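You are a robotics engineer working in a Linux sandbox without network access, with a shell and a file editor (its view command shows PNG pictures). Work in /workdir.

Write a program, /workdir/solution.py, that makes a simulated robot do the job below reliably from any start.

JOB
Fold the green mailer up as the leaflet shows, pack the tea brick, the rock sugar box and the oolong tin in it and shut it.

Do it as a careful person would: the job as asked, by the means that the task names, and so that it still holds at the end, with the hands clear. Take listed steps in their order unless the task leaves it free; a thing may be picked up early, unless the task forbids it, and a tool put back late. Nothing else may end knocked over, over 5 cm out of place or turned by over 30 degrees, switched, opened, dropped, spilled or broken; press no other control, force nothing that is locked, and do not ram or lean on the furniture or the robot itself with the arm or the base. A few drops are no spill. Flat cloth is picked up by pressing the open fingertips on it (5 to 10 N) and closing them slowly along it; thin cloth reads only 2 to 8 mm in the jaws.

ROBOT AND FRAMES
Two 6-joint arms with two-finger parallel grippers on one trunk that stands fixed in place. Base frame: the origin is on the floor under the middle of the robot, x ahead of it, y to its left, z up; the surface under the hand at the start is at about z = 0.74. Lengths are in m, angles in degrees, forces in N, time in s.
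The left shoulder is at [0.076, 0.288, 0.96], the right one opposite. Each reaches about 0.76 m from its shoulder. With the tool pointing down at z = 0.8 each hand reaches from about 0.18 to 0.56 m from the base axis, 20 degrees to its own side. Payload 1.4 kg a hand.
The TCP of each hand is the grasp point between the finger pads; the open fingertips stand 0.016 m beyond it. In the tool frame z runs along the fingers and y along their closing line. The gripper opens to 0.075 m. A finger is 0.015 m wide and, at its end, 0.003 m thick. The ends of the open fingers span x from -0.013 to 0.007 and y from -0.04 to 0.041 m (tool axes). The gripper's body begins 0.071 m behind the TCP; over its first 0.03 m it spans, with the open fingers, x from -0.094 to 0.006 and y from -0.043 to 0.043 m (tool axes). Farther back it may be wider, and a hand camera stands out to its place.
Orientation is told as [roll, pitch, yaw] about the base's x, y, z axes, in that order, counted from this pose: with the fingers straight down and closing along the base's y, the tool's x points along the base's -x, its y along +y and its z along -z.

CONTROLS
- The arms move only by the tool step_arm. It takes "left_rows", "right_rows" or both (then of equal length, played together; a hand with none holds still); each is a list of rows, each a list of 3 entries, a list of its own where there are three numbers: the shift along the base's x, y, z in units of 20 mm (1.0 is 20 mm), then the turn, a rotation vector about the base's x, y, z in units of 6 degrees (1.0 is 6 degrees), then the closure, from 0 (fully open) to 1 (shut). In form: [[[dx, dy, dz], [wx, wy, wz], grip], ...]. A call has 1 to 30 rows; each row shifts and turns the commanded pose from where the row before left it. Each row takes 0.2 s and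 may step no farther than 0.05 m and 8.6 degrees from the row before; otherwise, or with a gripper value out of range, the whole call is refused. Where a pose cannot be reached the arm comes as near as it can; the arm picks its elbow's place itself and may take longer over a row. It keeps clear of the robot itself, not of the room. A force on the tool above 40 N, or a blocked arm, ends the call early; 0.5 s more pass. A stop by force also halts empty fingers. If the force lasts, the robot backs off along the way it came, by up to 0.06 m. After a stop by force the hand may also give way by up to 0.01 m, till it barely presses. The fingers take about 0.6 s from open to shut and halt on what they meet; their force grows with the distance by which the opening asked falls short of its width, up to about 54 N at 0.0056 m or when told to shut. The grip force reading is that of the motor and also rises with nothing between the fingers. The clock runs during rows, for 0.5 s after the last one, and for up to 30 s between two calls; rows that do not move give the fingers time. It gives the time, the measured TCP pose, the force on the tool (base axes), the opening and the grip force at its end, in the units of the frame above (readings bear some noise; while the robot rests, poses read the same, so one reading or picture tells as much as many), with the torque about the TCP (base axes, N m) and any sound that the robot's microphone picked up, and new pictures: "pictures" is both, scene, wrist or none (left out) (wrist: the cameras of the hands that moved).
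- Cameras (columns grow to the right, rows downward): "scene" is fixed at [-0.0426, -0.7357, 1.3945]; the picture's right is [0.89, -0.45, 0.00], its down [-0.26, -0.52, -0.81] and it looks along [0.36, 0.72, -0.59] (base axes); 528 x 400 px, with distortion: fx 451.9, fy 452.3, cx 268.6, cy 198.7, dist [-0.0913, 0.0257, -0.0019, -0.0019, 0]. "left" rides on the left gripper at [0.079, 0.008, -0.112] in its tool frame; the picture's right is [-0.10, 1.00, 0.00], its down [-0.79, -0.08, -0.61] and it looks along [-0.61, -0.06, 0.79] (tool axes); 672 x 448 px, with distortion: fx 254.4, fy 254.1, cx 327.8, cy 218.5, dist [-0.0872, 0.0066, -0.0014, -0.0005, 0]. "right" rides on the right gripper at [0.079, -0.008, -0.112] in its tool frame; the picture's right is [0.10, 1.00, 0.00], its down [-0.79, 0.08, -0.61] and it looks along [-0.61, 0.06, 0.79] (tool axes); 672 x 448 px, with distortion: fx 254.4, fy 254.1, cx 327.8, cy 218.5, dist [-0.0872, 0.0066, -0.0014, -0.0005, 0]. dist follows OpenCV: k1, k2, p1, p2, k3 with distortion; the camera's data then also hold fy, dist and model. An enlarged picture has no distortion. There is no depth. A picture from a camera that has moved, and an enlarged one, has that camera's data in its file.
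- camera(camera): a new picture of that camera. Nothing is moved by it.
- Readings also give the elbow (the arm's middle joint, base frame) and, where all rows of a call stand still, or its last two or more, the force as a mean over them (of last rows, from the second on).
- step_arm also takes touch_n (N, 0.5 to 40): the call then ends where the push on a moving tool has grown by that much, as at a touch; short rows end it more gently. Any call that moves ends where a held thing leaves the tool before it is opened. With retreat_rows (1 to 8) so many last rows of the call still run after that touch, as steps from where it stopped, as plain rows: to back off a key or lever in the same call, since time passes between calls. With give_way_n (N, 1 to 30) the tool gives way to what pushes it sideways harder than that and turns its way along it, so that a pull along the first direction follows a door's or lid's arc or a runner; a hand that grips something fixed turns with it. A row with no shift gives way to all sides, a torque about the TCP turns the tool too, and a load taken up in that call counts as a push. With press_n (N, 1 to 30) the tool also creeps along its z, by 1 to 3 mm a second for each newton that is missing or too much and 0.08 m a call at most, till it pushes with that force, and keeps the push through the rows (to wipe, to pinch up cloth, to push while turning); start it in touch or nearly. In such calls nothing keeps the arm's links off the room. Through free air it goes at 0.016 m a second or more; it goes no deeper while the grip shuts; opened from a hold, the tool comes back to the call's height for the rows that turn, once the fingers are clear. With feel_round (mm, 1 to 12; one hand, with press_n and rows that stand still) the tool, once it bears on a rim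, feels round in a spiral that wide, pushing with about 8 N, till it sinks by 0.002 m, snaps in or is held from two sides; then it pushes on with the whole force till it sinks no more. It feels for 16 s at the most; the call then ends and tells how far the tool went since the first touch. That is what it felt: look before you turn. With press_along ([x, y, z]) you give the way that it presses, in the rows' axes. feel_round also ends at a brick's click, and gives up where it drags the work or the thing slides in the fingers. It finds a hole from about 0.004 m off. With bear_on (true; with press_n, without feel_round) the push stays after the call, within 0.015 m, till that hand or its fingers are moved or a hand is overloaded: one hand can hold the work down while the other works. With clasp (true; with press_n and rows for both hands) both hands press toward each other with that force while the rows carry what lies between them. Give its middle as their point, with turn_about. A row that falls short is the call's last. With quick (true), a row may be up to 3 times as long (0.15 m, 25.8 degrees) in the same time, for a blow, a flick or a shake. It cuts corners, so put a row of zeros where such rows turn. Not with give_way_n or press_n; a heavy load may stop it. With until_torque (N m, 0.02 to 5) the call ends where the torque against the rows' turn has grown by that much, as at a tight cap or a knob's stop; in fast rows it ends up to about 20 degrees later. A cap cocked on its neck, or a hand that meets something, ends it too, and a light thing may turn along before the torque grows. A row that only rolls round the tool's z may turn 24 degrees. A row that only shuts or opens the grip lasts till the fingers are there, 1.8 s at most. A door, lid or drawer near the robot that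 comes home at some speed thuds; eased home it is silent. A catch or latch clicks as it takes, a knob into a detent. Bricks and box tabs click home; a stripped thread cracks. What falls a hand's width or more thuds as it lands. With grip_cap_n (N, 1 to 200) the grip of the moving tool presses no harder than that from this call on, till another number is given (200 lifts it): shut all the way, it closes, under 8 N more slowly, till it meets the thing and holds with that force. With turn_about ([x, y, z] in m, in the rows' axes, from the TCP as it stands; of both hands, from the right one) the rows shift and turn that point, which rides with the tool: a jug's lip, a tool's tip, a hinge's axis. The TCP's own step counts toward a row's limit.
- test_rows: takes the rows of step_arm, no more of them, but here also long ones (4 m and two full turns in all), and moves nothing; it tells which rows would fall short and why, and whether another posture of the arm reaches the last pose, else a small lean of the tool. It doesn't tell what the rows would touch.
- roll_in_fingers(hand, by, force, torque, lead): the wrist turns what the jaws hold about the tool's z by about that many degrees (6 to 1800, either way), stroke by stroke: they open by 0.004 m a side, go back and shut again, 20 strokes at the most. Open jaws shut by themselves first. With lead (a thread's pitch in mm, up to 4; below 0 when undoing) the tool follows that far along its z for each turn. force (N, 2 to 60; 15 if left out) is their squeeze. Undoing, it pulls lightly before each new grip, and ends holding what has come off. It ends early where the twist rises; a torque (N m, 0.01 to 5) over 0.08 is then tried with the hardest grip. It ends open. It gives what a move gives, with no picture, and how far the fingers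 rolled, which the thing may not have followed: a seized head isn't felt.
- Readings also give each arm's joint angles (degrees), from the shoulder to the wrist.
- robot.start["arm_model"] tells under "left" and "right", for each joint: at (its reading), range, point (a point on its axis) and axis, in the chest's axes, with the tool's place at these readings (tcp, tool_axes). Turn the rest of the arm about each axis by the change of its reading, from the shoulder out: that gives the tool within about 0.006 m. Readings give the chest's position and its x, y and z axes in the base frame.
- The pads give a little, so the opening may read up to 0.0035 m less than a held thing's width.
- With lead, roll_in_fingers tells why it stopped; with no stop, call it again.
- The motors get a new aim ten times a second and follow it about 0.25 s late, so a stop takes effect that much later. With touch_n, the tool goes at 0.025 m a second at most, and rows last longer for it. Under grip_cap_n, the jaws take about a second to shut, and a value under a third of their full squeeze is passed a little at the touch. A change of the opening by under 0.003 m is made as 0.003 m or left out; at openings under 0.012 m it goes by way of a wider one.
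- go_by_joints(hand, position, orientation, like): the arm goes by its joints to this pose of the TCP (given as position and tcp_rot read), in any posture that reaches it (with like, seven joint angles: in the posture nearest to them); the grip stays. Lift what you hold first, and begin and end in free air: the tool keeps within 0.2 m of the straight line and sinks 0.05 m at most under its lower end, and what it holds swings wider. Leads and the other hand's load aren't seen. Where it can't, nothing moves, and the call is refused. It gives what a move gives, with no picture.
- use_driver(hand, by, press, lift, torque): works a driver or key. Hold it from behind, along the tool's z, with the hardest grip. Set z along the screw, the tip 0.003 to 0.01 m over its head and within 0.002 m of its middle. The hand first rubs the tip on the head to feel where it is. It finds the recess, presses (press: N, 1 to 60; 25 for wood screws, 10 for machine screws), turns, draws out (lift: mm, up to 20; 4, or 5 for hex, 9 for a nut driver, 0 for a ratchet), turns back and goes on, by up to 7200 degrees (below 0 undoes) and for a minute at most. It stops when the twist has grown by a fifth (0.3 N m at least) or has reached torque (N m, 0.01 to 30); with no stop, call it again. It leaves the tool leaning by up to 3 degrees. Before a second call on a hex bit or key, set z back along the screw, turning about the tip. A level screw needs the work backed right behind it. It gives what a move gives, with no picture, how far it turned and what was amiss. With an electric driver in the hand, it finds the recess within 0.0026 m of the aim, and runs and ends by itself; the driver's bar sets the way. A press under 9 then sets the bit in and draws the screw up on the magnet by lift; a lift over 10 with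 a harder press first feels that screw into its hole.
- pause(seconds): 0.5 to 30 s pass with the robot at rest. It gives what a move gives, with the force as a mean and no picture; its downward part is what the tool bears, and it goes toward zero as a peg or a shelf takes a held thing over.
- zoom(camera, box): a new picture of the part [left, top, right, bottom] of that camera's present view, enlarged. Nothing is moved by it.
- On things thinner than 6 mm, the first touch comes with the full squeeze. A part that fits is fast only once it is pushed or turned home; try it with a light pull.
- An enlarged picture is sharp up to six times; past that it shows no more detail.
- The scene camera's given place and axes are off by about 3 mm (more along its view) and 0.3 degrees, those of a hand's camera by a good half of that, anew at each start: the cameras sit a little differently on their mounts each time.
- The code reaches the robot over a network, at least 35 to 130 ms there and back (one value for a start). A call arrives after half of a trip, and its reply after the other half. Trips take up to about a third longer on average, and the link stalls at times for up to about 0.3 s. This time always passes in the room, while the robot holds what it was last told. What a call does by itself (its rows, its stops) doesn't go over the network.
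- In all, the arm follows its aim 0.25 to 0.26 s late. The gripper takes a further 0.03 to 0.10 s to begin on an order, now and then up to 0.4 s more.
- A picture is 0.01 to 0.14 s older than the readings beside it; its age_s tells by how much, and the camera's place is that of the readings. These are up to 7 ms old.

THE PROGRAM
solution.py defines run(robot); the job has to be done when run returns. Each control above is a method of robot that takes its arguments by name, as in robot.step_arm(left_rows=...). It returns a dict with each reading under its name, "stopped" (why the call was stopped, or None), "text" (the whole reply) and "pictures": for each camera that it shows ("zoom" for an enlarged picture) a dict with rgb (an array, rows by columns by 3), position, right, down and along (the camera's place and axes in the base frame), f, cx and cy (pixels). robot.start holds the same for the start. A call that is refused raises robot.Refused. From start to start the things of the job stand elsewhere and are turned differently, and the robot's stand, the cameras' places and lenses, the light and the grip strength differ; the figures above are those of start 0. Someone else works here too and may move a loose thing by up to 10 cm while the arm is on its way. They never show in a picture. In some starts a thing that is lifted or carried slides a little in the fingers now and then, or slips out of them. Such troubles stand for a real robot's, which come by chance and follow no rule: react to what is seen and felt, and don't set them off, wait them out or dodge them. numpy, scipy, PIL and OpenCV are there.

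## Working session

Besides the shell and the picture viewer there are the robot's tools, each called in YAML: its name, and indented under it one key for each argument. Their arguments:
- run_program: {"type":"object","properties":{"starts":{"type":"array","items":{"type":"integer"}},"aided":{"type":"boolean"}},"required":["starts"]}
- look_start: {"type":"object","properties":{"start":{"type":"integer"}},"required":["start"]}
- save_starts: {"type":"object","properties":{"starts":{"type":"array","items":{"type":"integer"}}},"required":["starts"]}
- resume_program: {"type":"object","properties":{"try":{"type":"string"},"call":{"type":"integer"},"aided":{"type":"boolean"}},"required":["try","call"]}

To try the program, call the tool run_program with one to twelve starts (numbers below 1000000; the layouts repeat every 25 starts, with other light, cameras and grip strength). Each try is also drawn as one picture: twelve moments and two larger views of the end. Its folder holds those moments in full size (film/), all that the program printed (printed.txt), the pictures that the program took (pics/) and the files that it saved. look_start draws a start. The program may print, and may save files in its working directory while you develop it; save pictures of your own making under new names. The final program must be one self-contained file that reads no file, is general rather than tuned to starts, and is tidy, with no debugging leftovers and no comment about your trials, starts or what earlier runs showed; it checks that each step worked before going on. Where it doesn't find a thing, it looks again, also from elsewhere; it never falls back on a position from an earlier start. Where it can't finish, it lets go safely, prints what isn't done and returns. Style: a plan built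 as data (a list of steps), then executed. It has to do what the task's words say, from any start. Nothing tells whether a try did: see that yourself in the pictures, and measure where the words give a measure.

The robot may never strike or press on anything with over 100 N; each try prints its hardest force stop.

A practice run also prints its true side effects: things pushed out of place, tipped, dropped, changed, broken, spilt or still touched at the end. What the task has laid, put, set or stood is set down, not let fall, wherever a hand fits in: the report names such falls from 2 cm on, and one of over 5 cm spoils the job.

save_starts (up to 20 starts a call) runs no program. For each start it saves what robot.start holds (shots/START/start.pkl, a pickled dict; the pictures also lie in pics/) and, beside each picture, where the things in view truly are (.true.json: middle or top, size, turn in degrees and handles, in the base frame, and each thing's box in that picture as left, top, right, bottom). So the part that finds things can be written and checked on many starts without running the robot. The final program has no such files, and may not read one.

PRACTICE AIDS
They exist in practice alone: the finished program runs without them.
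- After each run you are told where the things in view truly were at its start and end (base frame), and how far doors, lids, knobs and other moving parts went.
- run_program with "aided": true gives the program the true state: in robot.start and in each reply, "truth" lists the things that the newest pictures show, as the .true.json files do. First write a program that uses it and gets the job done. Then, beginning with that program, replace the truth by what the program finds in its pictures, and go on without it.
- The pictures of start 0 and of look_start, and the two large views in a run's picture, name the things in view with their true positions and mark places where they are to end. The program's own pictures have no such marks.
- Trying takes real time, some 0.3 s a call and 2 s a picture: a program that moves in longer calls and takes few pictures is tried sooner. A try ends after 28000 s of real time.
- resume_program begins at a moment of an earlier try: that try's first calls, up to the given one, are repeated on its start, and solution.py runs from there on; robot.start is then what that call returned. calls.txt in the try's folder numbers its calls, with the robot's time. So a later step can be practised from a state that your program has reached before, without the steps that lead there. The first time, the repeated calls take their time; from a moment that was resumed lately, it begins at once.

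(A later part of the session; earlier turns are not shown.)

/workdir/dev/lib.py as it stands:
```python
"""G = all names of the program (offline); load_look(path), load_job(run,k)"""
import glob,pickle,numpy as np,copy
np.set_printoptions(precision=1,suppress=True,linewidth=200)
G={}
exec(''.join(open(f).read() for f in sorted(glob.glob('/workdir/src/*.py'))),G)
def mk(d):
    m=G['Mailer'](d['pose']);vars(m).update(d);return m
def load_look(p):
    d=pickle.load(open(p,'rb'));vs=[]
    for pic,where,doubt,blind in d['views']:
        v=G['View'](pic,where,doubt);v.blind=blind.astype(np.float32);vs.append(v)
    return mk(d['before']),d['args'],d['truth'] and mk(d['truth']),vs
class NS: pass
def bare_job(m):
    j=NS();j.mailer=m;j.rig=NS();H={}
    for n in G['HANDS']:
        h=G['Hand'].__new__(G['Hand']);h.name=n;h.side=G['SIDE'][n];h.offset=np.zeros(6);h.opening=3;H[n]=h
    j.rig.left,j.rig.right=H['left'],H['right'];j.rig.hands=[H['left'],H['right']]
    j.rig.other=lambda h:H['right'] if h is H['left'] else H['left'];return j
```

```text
truly, at the end (base frame, m): green mailer left wall top middle [0.409, 0.109, 0.799], turned to 93.7 degrees (shut 90.0, open 0.0); green mailer right wall top middle [0.427, -0.081, 0.799], turned to 92.4 degrees (shut 90.0, open 0.0); green mailer left outer wall middle [0.409, 0.112, 0.771], turned to 89.5 degrees (shut 90.0, open 0.0); green mailer left lid wing middle [0.41, 0.101, 0.776], turned to 88.9 degrees (shut 90.0, open 0.0); green mailer left inner wall middle [0.41, 0.105, 0.771], turned to 85.6 degrees (shut 90.0, open 0.0); green mailer right outer wall middle [0.427, -0.084, 0.771], turned to 89.5 degrees (shut 90.0, open 0.0); green mailer right lid wing middle [0.426, -0.073, 0.776], turned to 88.9 degrees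 (shut 90.0, open 0.0); green mailer right inner wall middle [0.427, -0.077, 0.771], turned to 86.9 degrees (shut 90.0, open 0.0); green mailer lid middle [0.419, 0.014, 0.797], turned to 91.1 degrees (shut 90.0, open 0.0); green mailer front wall middle [0.359, 0.008, 0.77], turned to 89.2 degrees (shut 90.0, open 0.0)
truly, parts that move: green mailer tuck flap turns from 90 (shut) to 0 (open) degrees: -0 at the start, -2.6 to 126.3 on the way, 88.5 at the end; green mailer lid turns from 90 (shut) to 0 (open) degrees: -0 at the start, -5.8 to 91.1 on the way, 91.1 at the end; green mailer left lid wing turns from 90 (shut) to 0 (open) degrees: 0 at the start, 0 to 98.4 on the way, 88.9 at the end; green mailer left inner wall turns from 90 (shut) to 0 (open) degrees: 0 at the start, 0 to 105.5 on the way, 85.6 at the end; green mailer right lid wing turns from 90 (shut) to 0 (open) degrees: 0 at the start, -1.1 to 96.7 on the way, 88.9 at the end; green mailer back wall turns from 90 (shut) to 0 (open) degrees: -0 at the start, -0 to 143.2 on the way, 91.3 at the end; green mailer left wall top turns from 90 (shut) to 0 (open) degrees: 0 at the start, 0 to 98.7 on the way, 93.7 at the end; green mailer left back ear turns from 90 (shut) to 0 (open) degrees: 0 at the start, -18.8 to 142.3 on the way, 89.5 at the end
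END fr=89 ba=91 li=91 fl=88 LFE=90 LBE=90 LW=90 LT=94 LI=86 LG=89 RFE=90 RBE=90 RW=90 RT=92 RI=87 RG=89

start 9: the program ran to its end; ended at 1346 s after 559 calls; force stops 0; side effects: none; picture: runs/068_start9/film.png
truly, at the start (base frame, m): green mailer middle [0.407, -0.121, 0.741], turned 46.0 degrees; tea brick middle [0.253, -0.483, 0.749], turned 114.0 degrees; green mailer inside top [0.404, -0.119, 0.743], turned 46.0 degrees; rock sugar box middle [0.342, -0.539, 0.75], turned -129.0 degrees; oolong tin middle [0.388, 0.177, 0.75], turned 48.0 degrees; green mailer left inner wall middle [0.274, -0.26, 0.741], turned to 0.0 degrees (shut 90.0, open 0.0); green mailer left wall top middle [0.296, -0.237, 0.741], turned to 0.0 degrees (shut 90.0, open 0.0); green mailer left outer wall middle [0.319, -0.213, 0.741], turned to -0.0 degrees (shut 90.0, open 0.0); green mailer left front ear middle [0.386, -0.269, 0.741], turned to -0.0 degrees (shut 90.0, open 0.0); green mailer left back ear middle [0.261, -0.149, 0.741], turned to 0.0 degrees (shut 90.0, open 0.0); green mailer front wall middle [0.47, -0.182, 0.741], turned to 0.0 degrees (shut 90.0, open 0.0); green mailer left lid wing middle [0.205, -0.078, 0.741], turned to 0.0 degrees (shut 90.0, open 0.0); green mailer right lid wing middle [0.355, 0.078, 0.741], turned to 0.0 degrees (shut 90.0, open 0.0); green mailer back wall middle [0.343, -0.06, 0.741], turned to -0.0 degrees (shut 90.0, open 0.0); green mailer tuck flap middle [0.221, 0.057, 0.741], turned to -0.0 degrees (shut 90.0, open 0.0); green mailer lid middle [0.281, -0.001, 0.741], turned to -0.0 degrees (shut 90.0, open 0.0)
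truly, at the end (base frame, m): green mailer middle [0.423, -0.01, 0.741], turned -89.0 degrees; tea brick middle [0.423, -0.064, 0.752], turned -180.0 degrees; green mailer inside top [0.427, -0.01, 0.743], turned -89.0 degrees; rock sugar box middle [0.342, -0.539, 0.75], turned -129.0 degrees; oolong tin middle [0.39, 0.366, 0.75], turned 158.0 degrees; green mailer left lid wing middle [0.484, 0.099, 0.858], turned to -0.1 degrees (shut 90.0, open 0.0); green mailer left wall top middle [0.422, 0.085, 0.799], turned to 93.5 degrees (shut 90.0, open 0.0); green mailer left outer wall middle [0.422, 0.088, 0.771], turned to 89.5 degrees (shut 90.0, open 0.0); green mailer tuck flap middle [0.488, -0.01, 0.94], turned to 0.0 degrees (shut 90.0, open 0.0); green mailer lid middle [0.485, -0.01, 0.857], turned to -1.2 degrees (shut 90.0, open 0.0); green mailer front wall middle [0.364, -0.011, 0.77], turned to 89.4 degrees (shut 90.0, open 0.0); green mailer back wall middle [0.483, -0.01, 0.771], turned to 89.2 degrees (shut 90.0, open 0.0); green mailer right wall top middle [0.424, -0.106, 0.8], turned to 90.1 degrees (shut 90.0, open 0.0); green mailer right lid wing middle [0.487, -0.118, 0.858], turned to -1.3 degrees (shut 90.0, open 0.0); green mailer right inner wall middle [0.424, -0.102, 0.771], turned to 89.2 degrees (shut 90.0, open 0.0)
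truly, parts that move: green mailer left inner wall turns from 90 (shut) to 0 (open) degrees: 0 at the start, 0 to 111.5 on the way, 85.7 at the end; green mailer left wall top turns from 90 (shut) to 0 (open) degrees: 0 at the start, 0 to 99.1 on the way, 93.5 at the end; green mailer left outer wall turns from 90 (shut) to 0 (open) degrees: -0 at the start, -0 to 90.5 on the way, 89.5 at the end; green mailer left front ear turns from 90 (shut) to 0 (open) degrees: -0 at the start, -52.3 to 158.1 on the way, 89.5 at the end; green mailer left back ear turns from 90 (shut) to 0 (open) degrees: 0 at the start, -18.8 to 146.6 on the way, 89.5 at the end; green mailer front wall turns from 90 (shut) to 0 (open) degrees: 0 at the start, 0 to 153.6 on the way, 89.4 at the end; green mailer left lid wing turns from 90 (shut) to 0 (open) degrees: 0 at the start, -0.1 to 0.1 on the way, -0.1 at the end; green mailer right lid wing turns from 90 (shut) to 0 (open) degrees: 0 at the start, -1.4 to 0.1 on the way, -1.3 at the end
pack the rock sugar box: the rock sugar box doesn't stay in sight
pack the rock sugar box: the rock sugar box doesn't stay in sight
pack the rock sugar box: the rock sugar box doesn't stay in sight
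FAILED at 18 pack the rock sugar box
END fr=89 ba=89 li=-1 LFE=90 LBE=90 LW=90 LT=94 LI=86 RFE=90 RBE=90 RW=90 RT=90 RI=89 RG=-1

start 11: the program ran to its end; ended at 1322 s after 573 calls; force stops 0; side effects: none; picture: runs/068_start11/film.png
truly, at the start (base frame, m): green mailer middle [0.522, 0.044, 0.741], turned 131.0 degrees; tea brick middle [0.416, -0.421, 0.749], turned -141.0 degrees; green mailer inside top [0.519, 0.041, 0.743], turned 131.0 degrees; rock sugar box middle [0.409, -0.306, 0.75], turned 76.0 degrees; oolong tin middle [0.494, 0.278, 0.75], turned -25.0 degrees; green mailer right back ear middle [0.377, 0.078, 0.741], turned to 0.0 degrees (shut 90.0, open 0.0); green mailer right lid wing middle [0.319, 0.01, 0.741], turned to 0.0 degrees (shut 90.0, open 0.0); green mailer tuck flap middle [0.329, -0.126, 0.741], turned to -0.0 degrees (shut 90.0, open 0.0); green mailer right wall top middle [0.417, 0.164, 0.741], turned to 0.0 degrees (shut 90.0, open 0.0); green mailer right inner wall middle [0.396, 0.188, 0.741], turned to 0.0 degrees (shut 90.0, open 0.0); green mailer right outer wall middle [0.438, 0.14, 0.741], turned to -0.0 degrees (shut 90.0, open 0.0); green mailer left lid wing middle [0.462, -0.153, 0.741], turned to 0.0 degrees (shut 90.0, open 0.0); green mailer back wall middle [0.456, -0.014, 0.741], turned to -0.0 degrees (shut 90.0, open 0.0); green mailer lid middle [0.391, -0.071, 0.741], turned to -0.0 degrees (shut 90.0, open 0.0); green mailer right front ear middle [0.508, 0.192, 0.741], turned to -0.0 degrees (shut 90.0, open 0.0); green mailer left back ear middle [0.537, -0.104, 0.741], turned to 0.0 degrees (shut 90.0, open 0.0)
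truly, at the end (base frame, m): green mailer middle [0.4, 0.031, 0.741], turned -87.0 degrees; tea brick middle [0.402, -0.016, 0.752], turned -178.0 degrees; green mailer inside top [0.404, 0.032, 0.743], turned -87.0 degrees; rock sugar box middle [0.405, 0.029, 0.753], turned 4.0 degrees; oolong tin middle [0.397, 0.076, 0.753], turned 59.0 degrees; green mailer right lid wing middle [0.444, -0.066, 0.858], turned to 53.2 degrees (shut 90.0, open 0.0); green mailer tuck flap middle [0.454, 0.034, 0.94], turned to -0.0 degrees (shut 90.0, open 0.0); green mailer left lid wing middle [0.435, 0.133, 0.858], turned to 53.4 degrees (shut 90.0, open 0.0); green mailer lid middle [0.457, 0.034, 0.857], turned to 1.5 degrees (shut 90.0, open 0.0); green mailer right wall top middle [0.404, -0.064, 0.799], turned to 92.4 degrees (shut 90.0, open 0.0); green mailer right inner wall middle [0.404, -0.06, 0.771], turned to 86.9 degrees (shut 90.0, open 0.0); green mailer right outer wall middle [0.404, -0.067, 0.771], turned to 89.5 degrees (shut 90.0, open 0.0); green mailer left wall top middle [0.396, 0.127, 0.799], turned to 93.2 degrees (shut 90.0, open 0.0); green mailer back wall middle [0.459, 0.034, 0.771], turned to 90.4 degrees (shut 90.0, open 0.0); green mailer left inner wall middle [0.396, 0.123, 0.771], turned to 86.0 degrees (shut 90.0, open 0.0); green mailer left outer wall middle [0.396, 0.13, 0.771], turned to 89.5 degrees (shut 90.0, open 0.0)
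truly, parts that move: green mailer right back ear turns from 90 (shut) to 0 (open) degrees: 0 at the start, -17.5 to 143.1 on the way, 89.5 at the end; green mailer right lid wing turns from 90 (shut) to 0 (open) degrees: 0 at the start, -3.4 to 94.9 on the way, 53.2 at the end; green mailer tuck flap turns from 90 (shut) to 0 (open) degrees: -0 at the start, -0 to -0 on the way, -0 at the end; green mailer right wall top turns from 90 (shut) to 0 (open) degrees: 0 at the start, 0 to 97.5 on the way, 92.4 at the end; green mailer right inner wall turns from 90 (shut) to 0 (open) degrees: 0 at the start, 0 to 109.2 on the way, 86.9 at the end; green mailer right outer wall turns from 90 (shut) to 0 (open) degrees: -0 at the start, -0 to 90.5 on the way, 89.5 at the end; green mailer left lid wing turns from 90 (shut) to 0 (open) degrees: 0 at the start, -2.3 to 95.1 on the way, 53.4 at the end; green mailer back wall turns from 90 (shut) to 0 (open) degrees: -0 at the start, -0 to 142.9 on the way, 90.4 at the end
set aside what is in the way: the arm stopped: stopped in row 2 (right hand): the held thing left the tool; the commanded pose is now the measured one
pack the rock sugar box: the arm stopped: stopped in row 3 (right hand): the held thing left the tool; the commanded pose is now the measured one
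tuck the lid's wings in: the arm stopped: stopped in row 21 (left hand): the arm was blocked (arm near the other arm); the commanded pose is now the measured one
tuck the lid's wings in: the arm stopped: stopped in row 21 (left hand): the arm was blocked (arm near the other arm); the commanded pose is now the measured one
tuck the lid's wings in: the arm stopped: stopped in row 21 (left hand): the arm was blocked (arm near the other arm); the commanded pose is now the measured one
FAILED at 20 tuck the lid's wings in
END fr=90 ba=90 li=2 LFE=90 LBE=90 LW=90 LT=93 LI=86 LG=53 RFE=90 RBE=90 RW=90 RT=92 RI=87 RG=53

start 12: the program ran to its end; ended at 1224 s after 539 calls; force stops 2, the hardest at 40 N; side effects: none; picture: runs/068_start12/film.png
truly, at the start (base frame, m): green mailer middle [0.436, -0.062, 0.741], turned -20.0 degrees; tea brick middle [0.296, -0.271, 0.749], turned 143.0 degrees; green mailer inside top [0.437, -0.059, 0.743], turned -20.0 degrees; rock sugar box middle [0.453, -0.312, 0.75], turned -87.0 degrees; oolong tin middle [0.36, 0.334, 0.75], turned -117.0 degrees; green mailer left back ear middle [0.351, 0.06, 0.741], turned to 0.0 degrees (shut 90.0, open 0.0); green mailer left lid wing middle [0.393, 0.14, 0.741], turned to 0.0 degrees (shut 90.0, open 0.0); green mailer left wall top middle [0.286, -0.009, 0.741], turned to 0.0 degrees (shut 90.0, open 0.0); green mailer left outer wall middle [0.316, -0.019, 0.741], turned to -0.0 degrees (shut 90.0, open 0.0); green mailer left inner wall middle [0.256, 0.002, 0.741], turned to 0.0 degrees (shut 90.0, open 0.0); green mailer left front ear middle [0.293, -0.103, 0.741], turned to -0.0 degrees (shut 90.0, open 0.0); green mailer back wall middle [0.466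, 0.021, 0.741], turned to -0.0 degrees (shut 90.0, open 0.0); green mailer lid middle [0.495, 0.102, 0.741], turned to -0.0 degrees (shut 90.0, open 0.0); green mailer front wall middle [0.407, -0.145, 0.741], turned to 0.0 degrees (shut 90.0, open 0.0); green mailer tuck flap middle [0.523, 0.18, 0.741], turned to -0.0 degrees (shut 90.0, open 0.0); green mailer right front ear middle [0.521, -0.185, 0.741], turned to -0.0 degrees (shut 90.0, open 0.0)
truly, at the end (base frame, m): green mailer middle [0.414, 0.037, 0.742], turned -104.0 degrees; tea brick middle [0.496, -0.381, 0.749], turned 179.0 degrees; green mailer inside top [0.418, 0.036, 0.743], turned -104.0 degrees; rock sugar box middle [0.388, -0.378, 0.75], turned -1.0 degrees; oolong tin middle [0.36, 0.334, 0.75], turned -117.0 degrees; green mailer left lid wing middle [0.529, 0.12, 0.854], turned to -1.4 degrees (shut 90.0, open 0.0); green mailer right inner wall middle [0.376, -0.117, 0.785], turned to 66.1 degrees (shut 90.0, open 0.0); green mailer right lid wing middle [0.477, -0.09, 0.854], turned to -1.4 degrees (shut 90.0, open 0.0); green mailer left front ear middle [0.399, 0.142, 0.774], turned to 81.7 degrees (shut 90.0, open 0.0); green mailer right wall top middle [0.376, -0.117, 0.755], turned to 16.9 degrees (shut 90.0, open 0.0); green mailer left inner wall middle [0.46, 0.223, 0.742], turned to 0.0 degrees (shut 90.0, open 0.0); green mailer left wall top middle [0.452, 0.192, 0.742], turned to 0.0 degrees (shut 90.0, open 0.0); green mailer left back ear middle [0.479, 0.125, 0.775], turned to 76.5 degrees (shut 90.0, open 0.0); green mailer left outer wall middle [0.445, 0.16, 0.742], turned to 0.5 degrees (shut 90.0, open 0.0); green mailer right back ear middle [0.431, -0.073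, 0.775], turned to 72.8 degrees (shut 90.0, open 0.0); green mailer tuck flap middle [0.524, 0.009, 0.932], turned to 0.0 degrees (shut 90.0, open 0.0)
truly, parts that move: green mailer left back ear turns from 90 (shut) to 0 (open) degrees: 0 at the start, -19.5 to 146.9 on the way, 76.5 at the end; green mailer left lid wing turns from 90 (shut) to 0 (open) degrees: 0 at the start, -2.6 to 0 on the way, -1.4 at the end; green mailer left wall top turns from 90 (shut) to 0 (open) degrees: 0 at the start, 0 to 0 on the way, 0 at the end; green mailer left outer wall turns from 90 (shut) to 0 (open) degrees: -0 at the start, -0 to 1.5 on the way, 0.5 at the end; green mailer left inner wall turns from 90 (shut) to 0 (open) degrees: 0 at the start, 0 to 0 on the way, 0 at the end; green mailer left front ear turns from 90 (shut) to 0 (open) degrees: -0 at the start, -70.5 to 157.8 on the way, 81.7 at the end; green mailer back wall turns from 90 (shut) to 0 (open) degrees: -0 at the start, -0.2 to 143.5 on the way, 74.5 at the end; green mailer lid turns from 90 (shut) to 0 (open) degrees: -0 at the start, -4.6 to 0.4 on the way, -0.7 at the end
stand the front wall up: the arm stopped: stopped in row 4 (left hand): the force on the tool passed its limit at 40 N (the readings are from after the stop); the commanded pose is now the measured on
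roll the right side wall over till it clicks: the tabs didn't click home
roll the right side wall over till it clicks: the tabs didn't click home
roll the right side wall over till it clicks: the tabs didn't click home
FAILED at 14 roll the right side wall over till it clicks
END fr=78 ba=74 LFE=82 LBE=76 LG=-1 RFE=-25 RBE=73 RW=12 RT=17 RI=66 RG=-1

start 13: the program ran to its end; ended at 1439 s after 637 calls; force stops 2, the hardest at 40 N; side effects: none; picture: runs/068_start13/film.png
truly, at the start (base frame, m): green mailer middle [0.446, -0.067, 0.741], turned -168.0 degrees; tea brick middle [0.294, -0.229, 0.749], turned 18.0 degrees; green mailer inside top [0.447, -0.071, 0.743], turned -168.0 degrees; rock sugar box middle [0.522, -0.408, 0.75], turned -117.0 degrees; oolong tin middle [0.327, 0.201, 0.75], turned -40.0 degrees; green mailer right front ear middle [0.31, -0.008, 0.741], turned to -0.0 degrees (shut 90.0, open 0.0); green mailer right wall top middle [0.29, -0.101, 0.741], turned to 0.0 degrees (shut 90.0, open 0.0); green mailer right outer wall middle [0.322, -0.094, 0.741], turned to -0.0 degrees (shut 90.0, open 0.0); green mailer right inner wall middle [0.259, -0.108, 0.741], turned to 0.0 degrees (shut 90.0, open 0.0); green mailer front wall middle [0.428, 0.019, 0.741], turned to 0.0 degrees (shut 90.0, open 0.0); green mailer right lid wing middle [0.378, -0.262, 0.741], turned to 0.0 degrees (shut 90.0, open 0.0); green mailer right back ear middle [0.347, -0.177, 0.741], turned to 0.0 degrees (shut 90.0, open 0.0); green mailer back wall middle [0.465, -0.153, 0.741], turned to -0.0 degrees (shut 90.0, open 0.0); green mailer lid middle [0.484, -0.237, 0.741], turned to -0.0 degrees (shut 90.0, open 0.0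); green mailer left front ear middle [0.546, 0.044, 0.741], turned to -0.0 degrees (shut 90.0, open 0.0); green mailer tuck flap middle [0.501, -0.318, 0.741], turned to -0.0 degrees (shut 90.0, open 0.0)
truly, at the end (base frame, m): green mailer left wall top middle [0.431, 0.099, 0.799], turned to 93.7 degrees (shut 90.0, open 0.0); green mailer left front ear middle [0.346, 0.107, 0.768], turned to -65.1 degrees (shut 90.0, open 0.0); green mailer right wall top middle [0.438, -0.091, 0.799], turned to 92.4 degrees (shut 90.0, open 0.0); green mailer left outer wall middle [0.431, 0.103, 0.771], turned to 89.5 degrees (shut 90.0, open 0.0); green mailer left lid wing middle [0.431, 0.092, 0.776], turned to 88.9 degrees (shut 90.0, open 0.0); green mailer left inner wall middle [0.431, 0.096, 0.771], turned to 85.6 degrees (shut 90.0, open 0.0); green mailer right outer wall middle [0.438, -0.094, 0.771], turned to 89.5 degrees (shut 90.0, open 0.0); green mailer right lid wing middle [0.438, -0.083, 0.776], turned to 88.9 degrees (shut 90.0, open 0.0); green mailer right inner wall middle [0.438, -0.087, 0.771], turned to 86.9 degrees (shut 90.0, open 0.0); green mailer lid middle [0.435, 0.004, 0.797], turned to 91.3 degrees (shut 90.0, open 0.0); green mailer front wall middle [0.374, 0.002, 0.77], turned to 86.3 degrees (shut 90.0, open 0.0); green mailer tuck flap middle [0.378, 0.002, 0.769], turned to 88.2 degrees (shut 90.0, open 0.0)
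truly, parts that move: green mailer right front ear turns from 90 (shut) to 0 (open) degrees: -0 at the start, -73.7 to 161.2 on the way, 89.5 at the end; green mailer right wall top turns from 90 (shut) to 0 (open) degrees: 0 at the start, 0 to 98.1 on the way, 92.4 at the end; green mailer right outer wall turns from 90 (shut) to 0 (open) degrees: -0 at the start, -0 to 90.5 on the way, 89.5 at the end; green mailer right inner wall turns from 90 (shut) to 0 (open) degrees: 0 at the start, 0 to 110.4 on the way, 86.9 at the end; green mailer front wall turns from 90 (shut) to 0 (open) degrees: 0 at the start, -0.1 to 159.8 on the way, 86.3 at the end; green mailer right lid wing turns from 90 (shut) to 0 (open) degrees: 0 at the start, -1.6 to 97.5 on the way, 88.9 at the end; green mailer right back ear turns from 90 (shut) to 0 (open) degrees: 0 at the start, -21.8 to 146.2 on the way, 89.5 at the end; green mailer back wall turns from 90 (shut) to 0 (open) degrees: -0 at the start, -0.1 to 144.3 on the way, 91.3 at the end
set aside what is in the way: the arm stopped: row 3 (row 3: the arm would meet the robot's body; short by 0.006 m and 0.0 degrees)
set aside what is in the way: the arm stopped: row 3 (row 3: the arm would meet the robot's body; short by 0.008 m and 0.0 degrees)
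stand the front wall up: the arm stopped: stopped in row 4 (right hand): the force on the tool passed its limit at 40 N (the readings are from after the stop); the commanded pose is now the measured o
END fr=86 ba=91 li=91 fl=88 LFE=-65 LBE=90 LW=90 LT=94 LI=86 LG=89 RFE=90 RBE=90 RW=90 RT=92 RI=87 RG=89

start 14: the program ran to its end; ended at 1499 s after 629 calls; force stops 1, the hardest at 40 N; side effects: none; picture: runs/068_start14/film.png
truly, at the start (base frame, m): green mailer middle [0.548, 0.028, 0.741], turned 107.0 degrees; tea brick middle [0.394, -0.37, 0.749], turned -131.0 degrees; green mailer inside top [0.545, 0.027, 0.743], turned 107.0 degrees; rock sugar box middle [0.568, -0.237, 0.75], turned -9.0 degrees; oolong tin middle [0.36, 0.18, 0.75], turned -128.0 degrees; green mailer right lid wing middle [0.349, 0.081, 0.741], turned to 0.0 degrees (shut 90.0, open 0.0); green mailer right back ear middle [0.43, 0.119, 0.741], turned to 0.0 degrees (shut 90.0, open 0.0); green mailer lid middle [0.381, -0.022, 0.741], turned to -0.0 degrees (shut 90.0, open 0.0); green mailer tuck flap middle [0.302, -0.046, 0.741], turned to -0.0 degrees (shut 90.0, open 0.0); green mailer back wall middle [0.464, 0.003, 0.741], turned to -0.0 degrees (shut 90.0, open 0.0); green mailer right wall top middle [0.502, 0.181, 0.741], turned to 0.0 degrees (shut 90.0, open 0.0); green mailer right inner wall middle [0.493, 0.212, 0.741], turned to 0.0 degrees (shut 90.0, open 0.0); green mailer right outer wall middle [0.512, 0.15, 0.741], turned to -0.0 degrees (shut 90.0, open 0.0); green mailer left lid wing middle [0.411, -0.126, 0.741], turned to 0.0 degrees (shut 90.0, open 0.0); green mailer right front ear middle [0.597, 0.169, 0.741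], turned to -0.0 degrees (shut 90.0, open 0.0); green mailer left back ear middle [0.5, -0.113, 0.741], turned to 0.0 degrees (shut 90.0, open 0.0)
truly, at the end (base frame, m): green mailer left wall top middle [0.426, 0.099, 0.799], turned to 93.6 degrees (shut 90.0, open 0.0); green mailer right wall top middle [0.434, -0.091, 0.799], turned to 92.2 degrees (shut 90.0, open 0.0); green mailer left outer wall middle [0.426, 0.103, 0.771], turned to 89.5 degrees (shut 90.0, open 0.0); green mailer left lid wing middle [0.426, 0.091, 0.776], turned to 88.9 degrees (shut 90.0, open 0.0); green mailer left inner wall middle [0.426, 0.095, 0.771], turned to 85.7 degrees (shut 90.0, open 0.0); green mailer right outer wall middle [0.434, -0.094, 0.771], turned to 89.5 degrees (shut 90.0, open 0.0); green mailer right lid wing middle [0.434, -0.083, 0.776], turned to 88.9 degrees (shut 90.0, open 0.0); green mailer right inner wall middle [0.434, -0.087, 0.771], turned to 87.1 degrees (shut 90.0, open 0.0); green mailer lid middle [0.43, 0.004, 0.797], turned to 91.0 degrees (shut 90.0, open 0.0); green mailer front wall middle [0.371, 0.002, 0.77], turned to 89.1 degrees (shut 90.0, open 0.0)
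truly, parts that move: green mailer right lid wing turns from 90 (shut) to 0 (open) degrees: 0 at the start, -3.6 to 98.3 on the way, 88.9 at the end; green mailer right back ear turns from 90 (shut) to 0 (open) degrees: 0 at the start, -15 to 147.3 on the way, 89.5 at the end; green mailer lid turns from 90 (shut) to 0 (open) degrees: -0 at the start, -3.5 to 91 on the way, 91 at the end; green mailer tuck flap turns from 90 (shut) to 0 (open) degrees: -0 at the start, -2.8 to 129.3 on the way, 88.6 at the end; green mailer back wall turns from 90 (shut) to 0 (open) degrees: -0 at the start, -0.1 to 141.9 on the way, 91.3 at the end; green mailer right wall top turns from 90 (shut) to 0 (open) degrees: 0 at the start, 0 to 97.8 on the way, 92.2 at the end; green mailer right inner wall turns from 90 (shut) to 0 (open) degrees: 0 at the start, 0 to 109.6 on the way, 87.1 at the end; green mailer right outer wall turns from 90 (shut) to 0 (open) degrees: -0 at the start, -0 to 90.5 on the way, 89.5 at the end
END fr=89 ba=91 li=91 fl=89 LFE=90 LBE=90 LW=90 LT=94 LI=86 LG=89 RFE=90 RBE=90 RW=90 RT=92 RI=87 RG=89

start 15: the program ran to its end; ended at 1255 s after 550 calls; force stops 1, the hardest at 40 N; side effects: none; picture: runs/068_start15/film.png
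truly, at the start (base frame, m): green mailer middle [0.461, -0.022, 0.741], turned -44.0 degrees; tea brick middle [0.34, -0.262, 0.749], turned 70.0 degrees; green mailer inside top [0.464, -0.019, 0.743], turned -44.0 degrees; rock sugar box middle [0.603, -0.291, 0.75], turned 100.0 degrees; oolong tin middle [0.339, 0.242, 0.75], turned -99.0 degrees; green mailer left inner wall middle [0.323, 0.111, 0.741], turned to 0.0 degrees (shut 90.0, open 0.0); green mailer left front ear middle [0.314, -0.001, 0.741], turned to -0.0 degrees (shut 90.0, open 0.0); green mailer left wall top middle [0.346, 0.089, 0.741], turned to 0.0 degrees (shut 90.0, open 0.0); green mailer left outer wall middle [0.37, 0.066, 0.741], turned to -0.0 degrees (shut 90.0, open 0.0); green mailer front wall middle [0.401, -0.085, 0.741], turned to 0.0 degrees (shut 90.0, open 0.0); green mailer left back ear middle [0.435, 0.124, 0.741], turned to 0.0 degrees (shut 90.0, open 0.0); green mailer right front ear middle [0.488, -0.169, 0.741], turned to -0.0 degrees (shut 90.0, open 0.0); green mailer back wall middle [0.523, 0.041, 0.741], turned to -0.0 degrees (shut 90.0, open 0.0); green mailer left lid wing middle [0.505, 0.179, 0.741], turned to 0.0 degrees (shut 90.0, open 0.0); green mailer right outer wall middle [0.553, -0.111, 0.741], turned to -0.0 degrees (shut 90.0, open 0.0); green mailer right wall top middle [0.577, -0.133, 0.741], turned to 0.0 degrees (shut 90.0, open 0.0)
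truly, at the end (base frame, m): green mailer middle [0.411, 0.037, 0.742], turned -104.0 degrees; tea brick middle [0.397, -0.366, 0.749], turned 1.0 degrees; green mailer inside top [0.414, 0.036, 0.743], turned -104.0 degrees; rock sugar box middle [0.603, -0.291, 0.75], turned 100.0 degrees; oolong tin middle [0.386, 0.376, 0.75], turned 7.0 degrees; green mailer right lid wing middle [0.462, -0.087, 0.856], turned to -1.4 degrees (shut 90.0, open 0.0); green mailer left lid wing middle [0.514, 0.123, 0.856], turned to -1.4 degrees (shut 90.0, open 0.0); green mailer right inner wall middle [0.374, -0.112, 0.785], turned to 69.0 degrees (shut 90.0, open 0.0); green mailer left front ear middle [0.396, 0.143, 0.774], turned to 81.8 degrees (shut 90.0, open 0.0); green mailer right wall top middle [0.373, -0.116, 0.756], turned to 21.7 degrees (shut 90.0, open 0.0); green mailer left inner wall middle [0.457, 0.223, 0.742], turned to 0.0 degrees (shut 90.0, open 0.0); green mailer left wall top middle [0.449, 0.193, 0.742], turned to 0.1 degrees (shut 90.0, open 0.0); green mailer left back ear middle [0.472, 0.126, 0.773], turned to 76.8 degrees (shut 90.0, open 0.0); green mailer tuck flap middle [0.502, 0.015, 0.936], turned to 0.0 degrees (shut 90.0, open 0.0); green mailer right back ear middle [0.424, -0.07, 0.773], turned to 76.1 degrees (shut 90.0, open 0.0); green mailer left outer wall middle [0.441, 0.161, 0.742], turned to 0.3 degrees (shut 90.0, open 0.0)
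truly, parts that move: green mailer left inner wall turns from 90 (shut) to 0 (open) degrees: 0 at the start, 0 to 0.1 on the way, 0 at the end; green mailer left front ear turns from 90 (shut) to 0 (open) degrees: -0 at the start, -75 to 160.8 on the way, 81.8 at the end; green mailer left wall top turns from 90 (shut) to 0 (open) degrees: 0 at the start, 0 to 0.1 on the way, 0.1 at the end; green mailer left outer wall turns from 90 (shut) to 0 (open) degrees: -0 at the start, -0 to 1.5 on the way, 0.3 at the end; green mailer front wall turns from 90 (shut) to 0 (open) degrees: 0 at the start, -0.1 to 160.2 on the way, 78 at the end; green mailer left back ear turns from 90 (shut) to 0 (open) degrees: 0 at the start, -24.9 to 147.7 on the way, 76.8 at the end; green mailer right front ear turns from 90 (shut) to 0 (open) degrees: -0 at the start, -75 to -0 on the way, -26.6 at the end; green mailer back wall turns from 90 (shut) to 0 (open) degrees: -0 at the start, -0.3 to 145.4 on the way, 80.3 at the end
stand the front wall up: the arm stopped: stopped in row 4 (left hand): the force on the tool passed its limit at 40 N (the readings are from after the stop); the commanded pose is now the measured on
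roll the right side wall over till it clicks: the tabs didn't click home
roll the right side wall over till it clicks: the tabs didn't click home
roll the right side wall over till it clicks: the tabs didn't click home
FAILED at 14 roll the right side wall over till it clicks
END fr=78 ba=81 LFE=82 LBE=77 LG=-1 RFE=-27 RBE=76 RW=12 RT=22 RI=69 RG=-1
```

```bash
cd /workdir; for s in 5 12 13 15; do echo == $s; sed -n '/\[7\]/,/\[13\]/p' runs/068_start$s/log.txt | cut -c1-150; done
```

```text
== 5
#222 [7] stand the back wall up (1s) @409,13,-6 | T@406,15,-6 ba=74 li=-1 LBE=-2 RBE=-2
#229 at 155 extra 0.0 T@406,15,-6 fr=150 LFE=-38 RFE=-38
#230 at 164 extra 2.2 T@406,15,-6 fr=159 LFE=-72 RFE=-72
#239 look s494 m0.14 d [3.2 0.1] 0.1 fr:80/85 RFE:-5/-35 RG:-7/0
#239 [8] stand the front wall up (1s) @409,15,-6 | T@406,15,-6 fr=85 LFE=-35 RFE=-35
#252 look s620 m0.22 d [ 3.5 -0.6] 0.2 fr:75/79 RFE:-4/-34
#264 look s540 m0.15 d [ 2.5 -0.4] 0.0 RFE:-4/-31
#264 [9] turn the front to the robot (1s) @428,-2,-90 | T@426,-2,-90 t1 fr=74 ba=70 LFE=-31 RFE=-31
#269 peak T@426,-2,-90 fr=80 ba=60 LBE=143
#277 look s510 m0.17 d [2.1 1.1] -0.0 RFE:-4/-31
#277 [10] fold the left back ear in (1s) @428,-1,-90 | T@426,-2,-90 fr=79 LBE=75
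#282 peak T@426,-2,-90 LFE=160
#290 look s546 m0.18 d [1.6 0.3] 0.0 fr:72/80 LFE:79/84 RFE:-5/-31
#290 [11] fold the left front ear in (1s) @428,-2,-90 | T@426,-2,-90 fr=80 LFE=84
#297 peak T@426,-2,-90 RBE=144
#305 look s562 m0.17 d [ 1.6 -0.2] 0.0 fr:72/80 RFE:-3/-31 RBE:83/75
#305 [12] fold the right back ear in (1s) @429,-2,-90 | T@427,-2,-90 RBE=75
#312 peak T@427,-2,-90 RFE=-33
#320 look s565 m0.16 d [1.8 0.1] 0.1 fr:72/81 RFE:-1/-34 RBE:83/75
#327 peak T@427,-3,-90
#335 look s558 m0.16 d [ 1.9 -0.3] -0.1 fr:72/81 RFE:106/-33 RBE:83/75
#335 [13] fold the right front ear in (2s) @429,-3,-90 | T@427,-3,-90 fr=81 ba=59
== 12
#186 [7] stand the back wall up (1s) @413,7,-4 | T@423,1,-5 ba=75 li=-0 LBE=-6 RBE=-6
  #189 stopped: stopped in row 4 (left hand): the force on the tool passed its limit at 40 N (the readings are from a
stand the front wall up: the arm stopped: stopped in row 4 (left hand): the force on the tool passed its limit at 40 N (the readings are from after th
#197 look s537 m0.05 d [-10.    5.4] 1.2 
#204 at 155 extra 0.0 T@423,1,-5 fr=151 LFE=-40 RFE=-40
#205 at 163 extra 2.3 T@423,1,-5 fr=159 LFE=-70 RFE=-70
#213 look s561 m0.08 d [-9.2  5.6] 1.4 fr:82/85 RFE:-3/-35
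#213 [8] stand the front wall up (3s) @414,7,-4 | T@423,1,-5 fr=85 LFE=-35 RFE=-35
#225 look s645 m0.21 d [-10.1   6.9] 1.6 RFE:-3/-34
#238 look s693 m0.15 d [-10.1   7.9] 1.2 RFE:-3/-31
#238 [9] turn the front to the robot (1s) @430,1,-90 | T@440,-7,-91 fr=78 ba=71 LFE=-32 RFE=-31
#245 peak T@440,-7,-91 fr=81 ba=60 LBE=147
#253 look s640 m0.14 d [-10.4   7.8] 1.1 RFE:-3/-31
#253 [10] fold the left back ear in (1s) @430,1,-90 | T@440,-7,-91 LBE=76
#260 peak T@440,-7,-91 fr=80 LFE=158
#268 look s603 m0.12 d [-10.9   7.4] 1.1 fr:73/82 RFE:-3/-31
#268 [11] fold the left front ear in (1s) @429,0,-90 | T@440,-7,-91 fr=82 LFE=82
#276 peak T@440,-7,-91 fr=80 ba=59 RBE=140
#284 look s606 m0.11 d [-10.8   7.2] 1.2 fr:73/82 RFE:-3/-31
#284 [12] fold the right back ear in (1s) @429,0,-90 | T@440,-7,-91 fr=82 RBE=73
#291 peak T@440,-7,-91 fr=80 RFE=-32
#299 look s600 m0.13 d [-10.8   7.6] 1.3 fr:73/82 RFE:102/-32
#299 [13] fold the right front ear in (1s) @430,-0,-90 | T@441,-8,-91 fr=82
== 13
#252 [7] stand the back wall up (1s) @408,-7,-179 | T@415,-11,-178 ba=75 li=-0 LBE=-7 RBE=-7
  #255 stopped: stopped in row 4 (right hand): the force on the tool passed its limit at 40 N (the readings are from 
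stand the front wall up: the arm stopped: stopped in row 4 (right hand): the force on the tool passed its limit at 40 N (the readings are from after t
#263 look s507 m0.06 d [-7.9  4.5] -0.7 ba:72/75
#269 at 159 extra 0.0 T@416,-13,-178 fr=151 ba=74 LFE=-41 RFE=-41
#270 at 166 extra 1.2 T@416,-13,-178 fr=160 LFE=-74 RFE=-74
#278 look s542 m0.11 d [-6.7  2.9] -0.5 LFE:-2/-36
#278 [8] stand the front wall up (3s) @409,-10,-179 | T@416,-13,-178 fr=86 LFE=-36 RFE=-36
#292 look s693 m0.17 d [-6.4  3.2] 0.1 LFE:-3/-36
#306 look s733 m0.14 d [-5.9  2.6] -0.1 LFE:-4/-35
#306 [9] turn the front to the robot (1s) @431,1,-90 | T@437,-2,-90 fr=80 ba=70 LFE=-35
#313 peak T@437,-2,-90 fr=81 ba=60 LBE=144
#321 look s679 m0.17 d [-6.5  2.1] -0.2 LFE:-4/-35 LBE:84/74
#321 [10] fold the left back ear in (1s) @431,1,-90 | T@438,-1,-90 LBE=74
#327 peak T@438,-1,-90
#335 look s697 m0.18 d [-7.7  2.8] -0.2 LFE:58/-35 LBE:84/74
#342 peak T@439,0,-90 RFE=-35
#350 look s614 m0.18 d [-6.8  2.5] -0.2 LFE:100/-35 LBE:84/74
#350 [11] fold the left front ear in (2s) @432,2,-90 | T@439,0,-90 fr=80
#357 peak T@440,0,-90 RBE=146
#365 look s615 m0.18 d [-7.6  2. ] -0.2 LFE:100/-35 LBE:84/74
#365 [12] fold the right back ear in (1s) @432,2,-90 | T@440,0,-90 RBE=76
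#372 peak T@440,0,-90 RFE=161
#380 look s611 m0.17 d [-7.1  3. ] -0.2 LFE:100/-35 LBE:84/74 RFE:80/84
#380 [13] fold the right front ear in (1s) @433,2,-90 | T@440,-1,-90 RFE=84
== 15
#203 [7] stand the back wall up (1s) @400,17,-4 | T@405,24,-3 ba=81 li=-0 LBE=-9 RBE=-9
  #206 stopped: stopped in row 4 (left hand): the force on the tool passed its limit at 40 N (the readings are from a
stand the front wall up: the arm stopped: stopped in row 4 (left hand): the force on the tool passed its limit at 40 N (the readings are from after th
#214 look s437 m0.15 d [-5.2 -7. ] -0.6 
#221 at 157 extra 0.0 T@405,26,-3 fr=151 LFE=-42 RFE=-42
#222 at 165 extra 1.7 T@406,26,-3 fr=160 LFE=-75 RFE=-75
#231 look s512 m0.15 d [-4.8 -6.3] -0.6 fr:81/86 RFE:-6/-37
#231 [8] stand the front wall up (3s) @401,20,-4 | T@406,26,-3 fr=86 LFE=-37 RFE=-37
#245 look s684 m0.19 d [-2.8 -6.6] -1.0 RFE:-7/-36
#245 [9] turn the front to the robot (1s) @432,-4,-90 | T@435,3,-89 t1 fr=78 ba=78 RFE=-36
#249 peak T@436,4,-89 fr=81 ba=65 LBE=148
#257 look s586 m0.18 d [-3.6 -6.5] -1.1 RFE:-7/-36
#257 [10] fold the left back ear in (1s) @433,-1,-90 | T@437,5,-89 LBE=77
#263 peak T@438,6,-89 LFE=161
#271 look s603 m0.16 d [-4.2 -6.6] -1.2 fr:70/82 LFE:75/84 RFE:-8/-36
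#271 [11] fold the left front ear in (1s) @435,-1,-90 | T@439,6,-89 LFE=84
#277 peak T@439,6,-89 ba=64 RBE=146
#285 look s565 m0.19 d [-4.2 -7. ] -1.2 fr:70/82 LFE:75/84 RFE:-8/-36
#285 [12] fold the right back ear in (1s) @435,-1,-90 | T@439,6,-89 RBE=76
#292 peak T@439,6,-89 RFE=-37
#300 look s609 m0.22 d [-4.  -7.7] -1.1 fr:77/82 LFE:75/84 RFE:49/-37
#304 peak T@439,6,-90 fr=80 RFE=-35
#312 look s573 m0.17 d [-4.8 -7.4] -0.4 fr:70/80 LFE:75/84 RFE:103/-35
#312 [13] fold the right front ear in (2s) @436,-2,-90 | T@441,5,-90
```

```bash
cd /workdir && sed -n '184,204p' runs/068_start12/calls.txt | tr '\n' ';'; echo; sed -n '250,258p' runs/068_start13/calls.txt | tr '\n' ';'; echo;  sed -n '201,208p' runs/068_start15/calls.txt | tr '\n' ';'; echo; sed -n '220,230p' runs/068_start5/calls.txt | tr '\n' ';'; grep "stopped" runs/068_start{7,14}/log.txt | cut -c1-200; cat dev/lookpic.py; python3 dev/lookpic.py runs/068_start12/look299.pkl
```

```text
184 441.1 s camera;185 441.2 s camera;186 441.3 s camera;187 448.9 s step_arm;188 449.6 s step_arm;189 450.9 s step_arm;190 451.9 s pause;191 453.4 s step_arm;192 454.9 s step_arm;193 461.8 s step_arm;194 463.8 s step_arm;195 463.9 s camera;196 464.0 s camera;197 464.1 s camera;198 471.9 s step_arm;199 472.7 s step_arm;200 474.7 s step_arm;201 481.4 s step_arm;202 482.2 s step_arm;203 483.6 s step_arm;204 489.4 s step_arm;
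250 544.5 s camera;251 544.6 s camera;252 544.7 s camera;253 552.4 s step_arm;254 553.3 s step_arm;255 554.5 s step_arm;256 555.6 s pause;257 557.0 s step_arm;258 558.5 s step_arm;
201 474.5 s camera;202 474.6 s camera;203 474.7 s camera;204 482.1 s step_arm;205 482.9 s step_arm;206 484.2 s step_arm;207 485.2 s pause;208 486.6 s step_arm;
220 523.2 s camera;221 523.4 s camera;222 523.5 s camera;223 531.1 s step_arm;224 531.9 s step_arm;225 534.0 s step_arm;226 540.6 s step_arm;227 541.9 s step_arm;228 543.3 s step_arm;229 549.1 s step_arm;230 550.4 s step_arm;runs/068_start7/log.txt:  #199 stopped: stopped in row 11 (right hand): the force on the tool passed its limit at 40 N (the readings are from
runs/068_start14/log.txt:  #182 stopped: stopped in row 12 (left hand): the force on the tool passed its limit at 40 N (the readings are from 
"""lookpic.py look.pkl [name=angle ...] -> view/a.png : views with the borders of truth-angle fit (red) and tracked fit (blue)"""
import sys;sys.path.insert(0,'/workdir/dev')
from lib import *
globals().update(G)
from PIL import Image
b,(uns,shift),t,vs=load_look(sys.argv[1])
f=track_mailer(b,vs,uns or {},shift)
g=copy.deepcopy(f.mailer);g.angles=t.angles.copy()
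ft=fit_mailer(g,vs,4*ON_TABLE,np.full(len(PANELS),1.),NEAR)
print('tracked',f.support,'%.2f %.0f'%(f.misfit,merit(f)),{n:round(f.mailer[n]) for n in uns or {}},'truth',ft.support,'%.2f %.0f'%(ft.misfit,merit(ft)),{n:round(ft.mailer[n]) for n in uns or {}},uns)
ims=[]
for k in range(3):
    c=vs[k].pixels(apply(t.pose,[0,20,50]));x0,y0=int(np.clip(c[0]-140,0,vs[k].rgb.shape[1]-280)),int(np.clip(c[1]-110,0,vs[k].rgb.shape[0]-220))
    im=cv2.resize(np.clip(vs[k].picture['rgb'][y0:y0+220,x0:x0+280]*1.3,0,255).astype(np.uint8),None,fx=2,fy=2,interpolation=cv2.INTER_CUBIC)
    for F,col in((ft,(255,0,0)),(f,(0,80,255))):
        for p in green_borders(F.mailer,F.views[k])[2]: cv2.circle(im,tuple(np.round((p-[x0,y0]+.25)*2).astype(int).tolist()),1,col,-1)
    ims.append(im)
Image.fromarray(np.hstack(ims)).save('/workdir/view/a.png')
tracked 600 0.13 523 {'right front ear': 102, 'front': 73} truth 644 0.12 566 {'right front ear': -32, 'front': 79} {'right front ear': (np.float64(-13.417367098966105), 105), 'front': (60, 100)}
```

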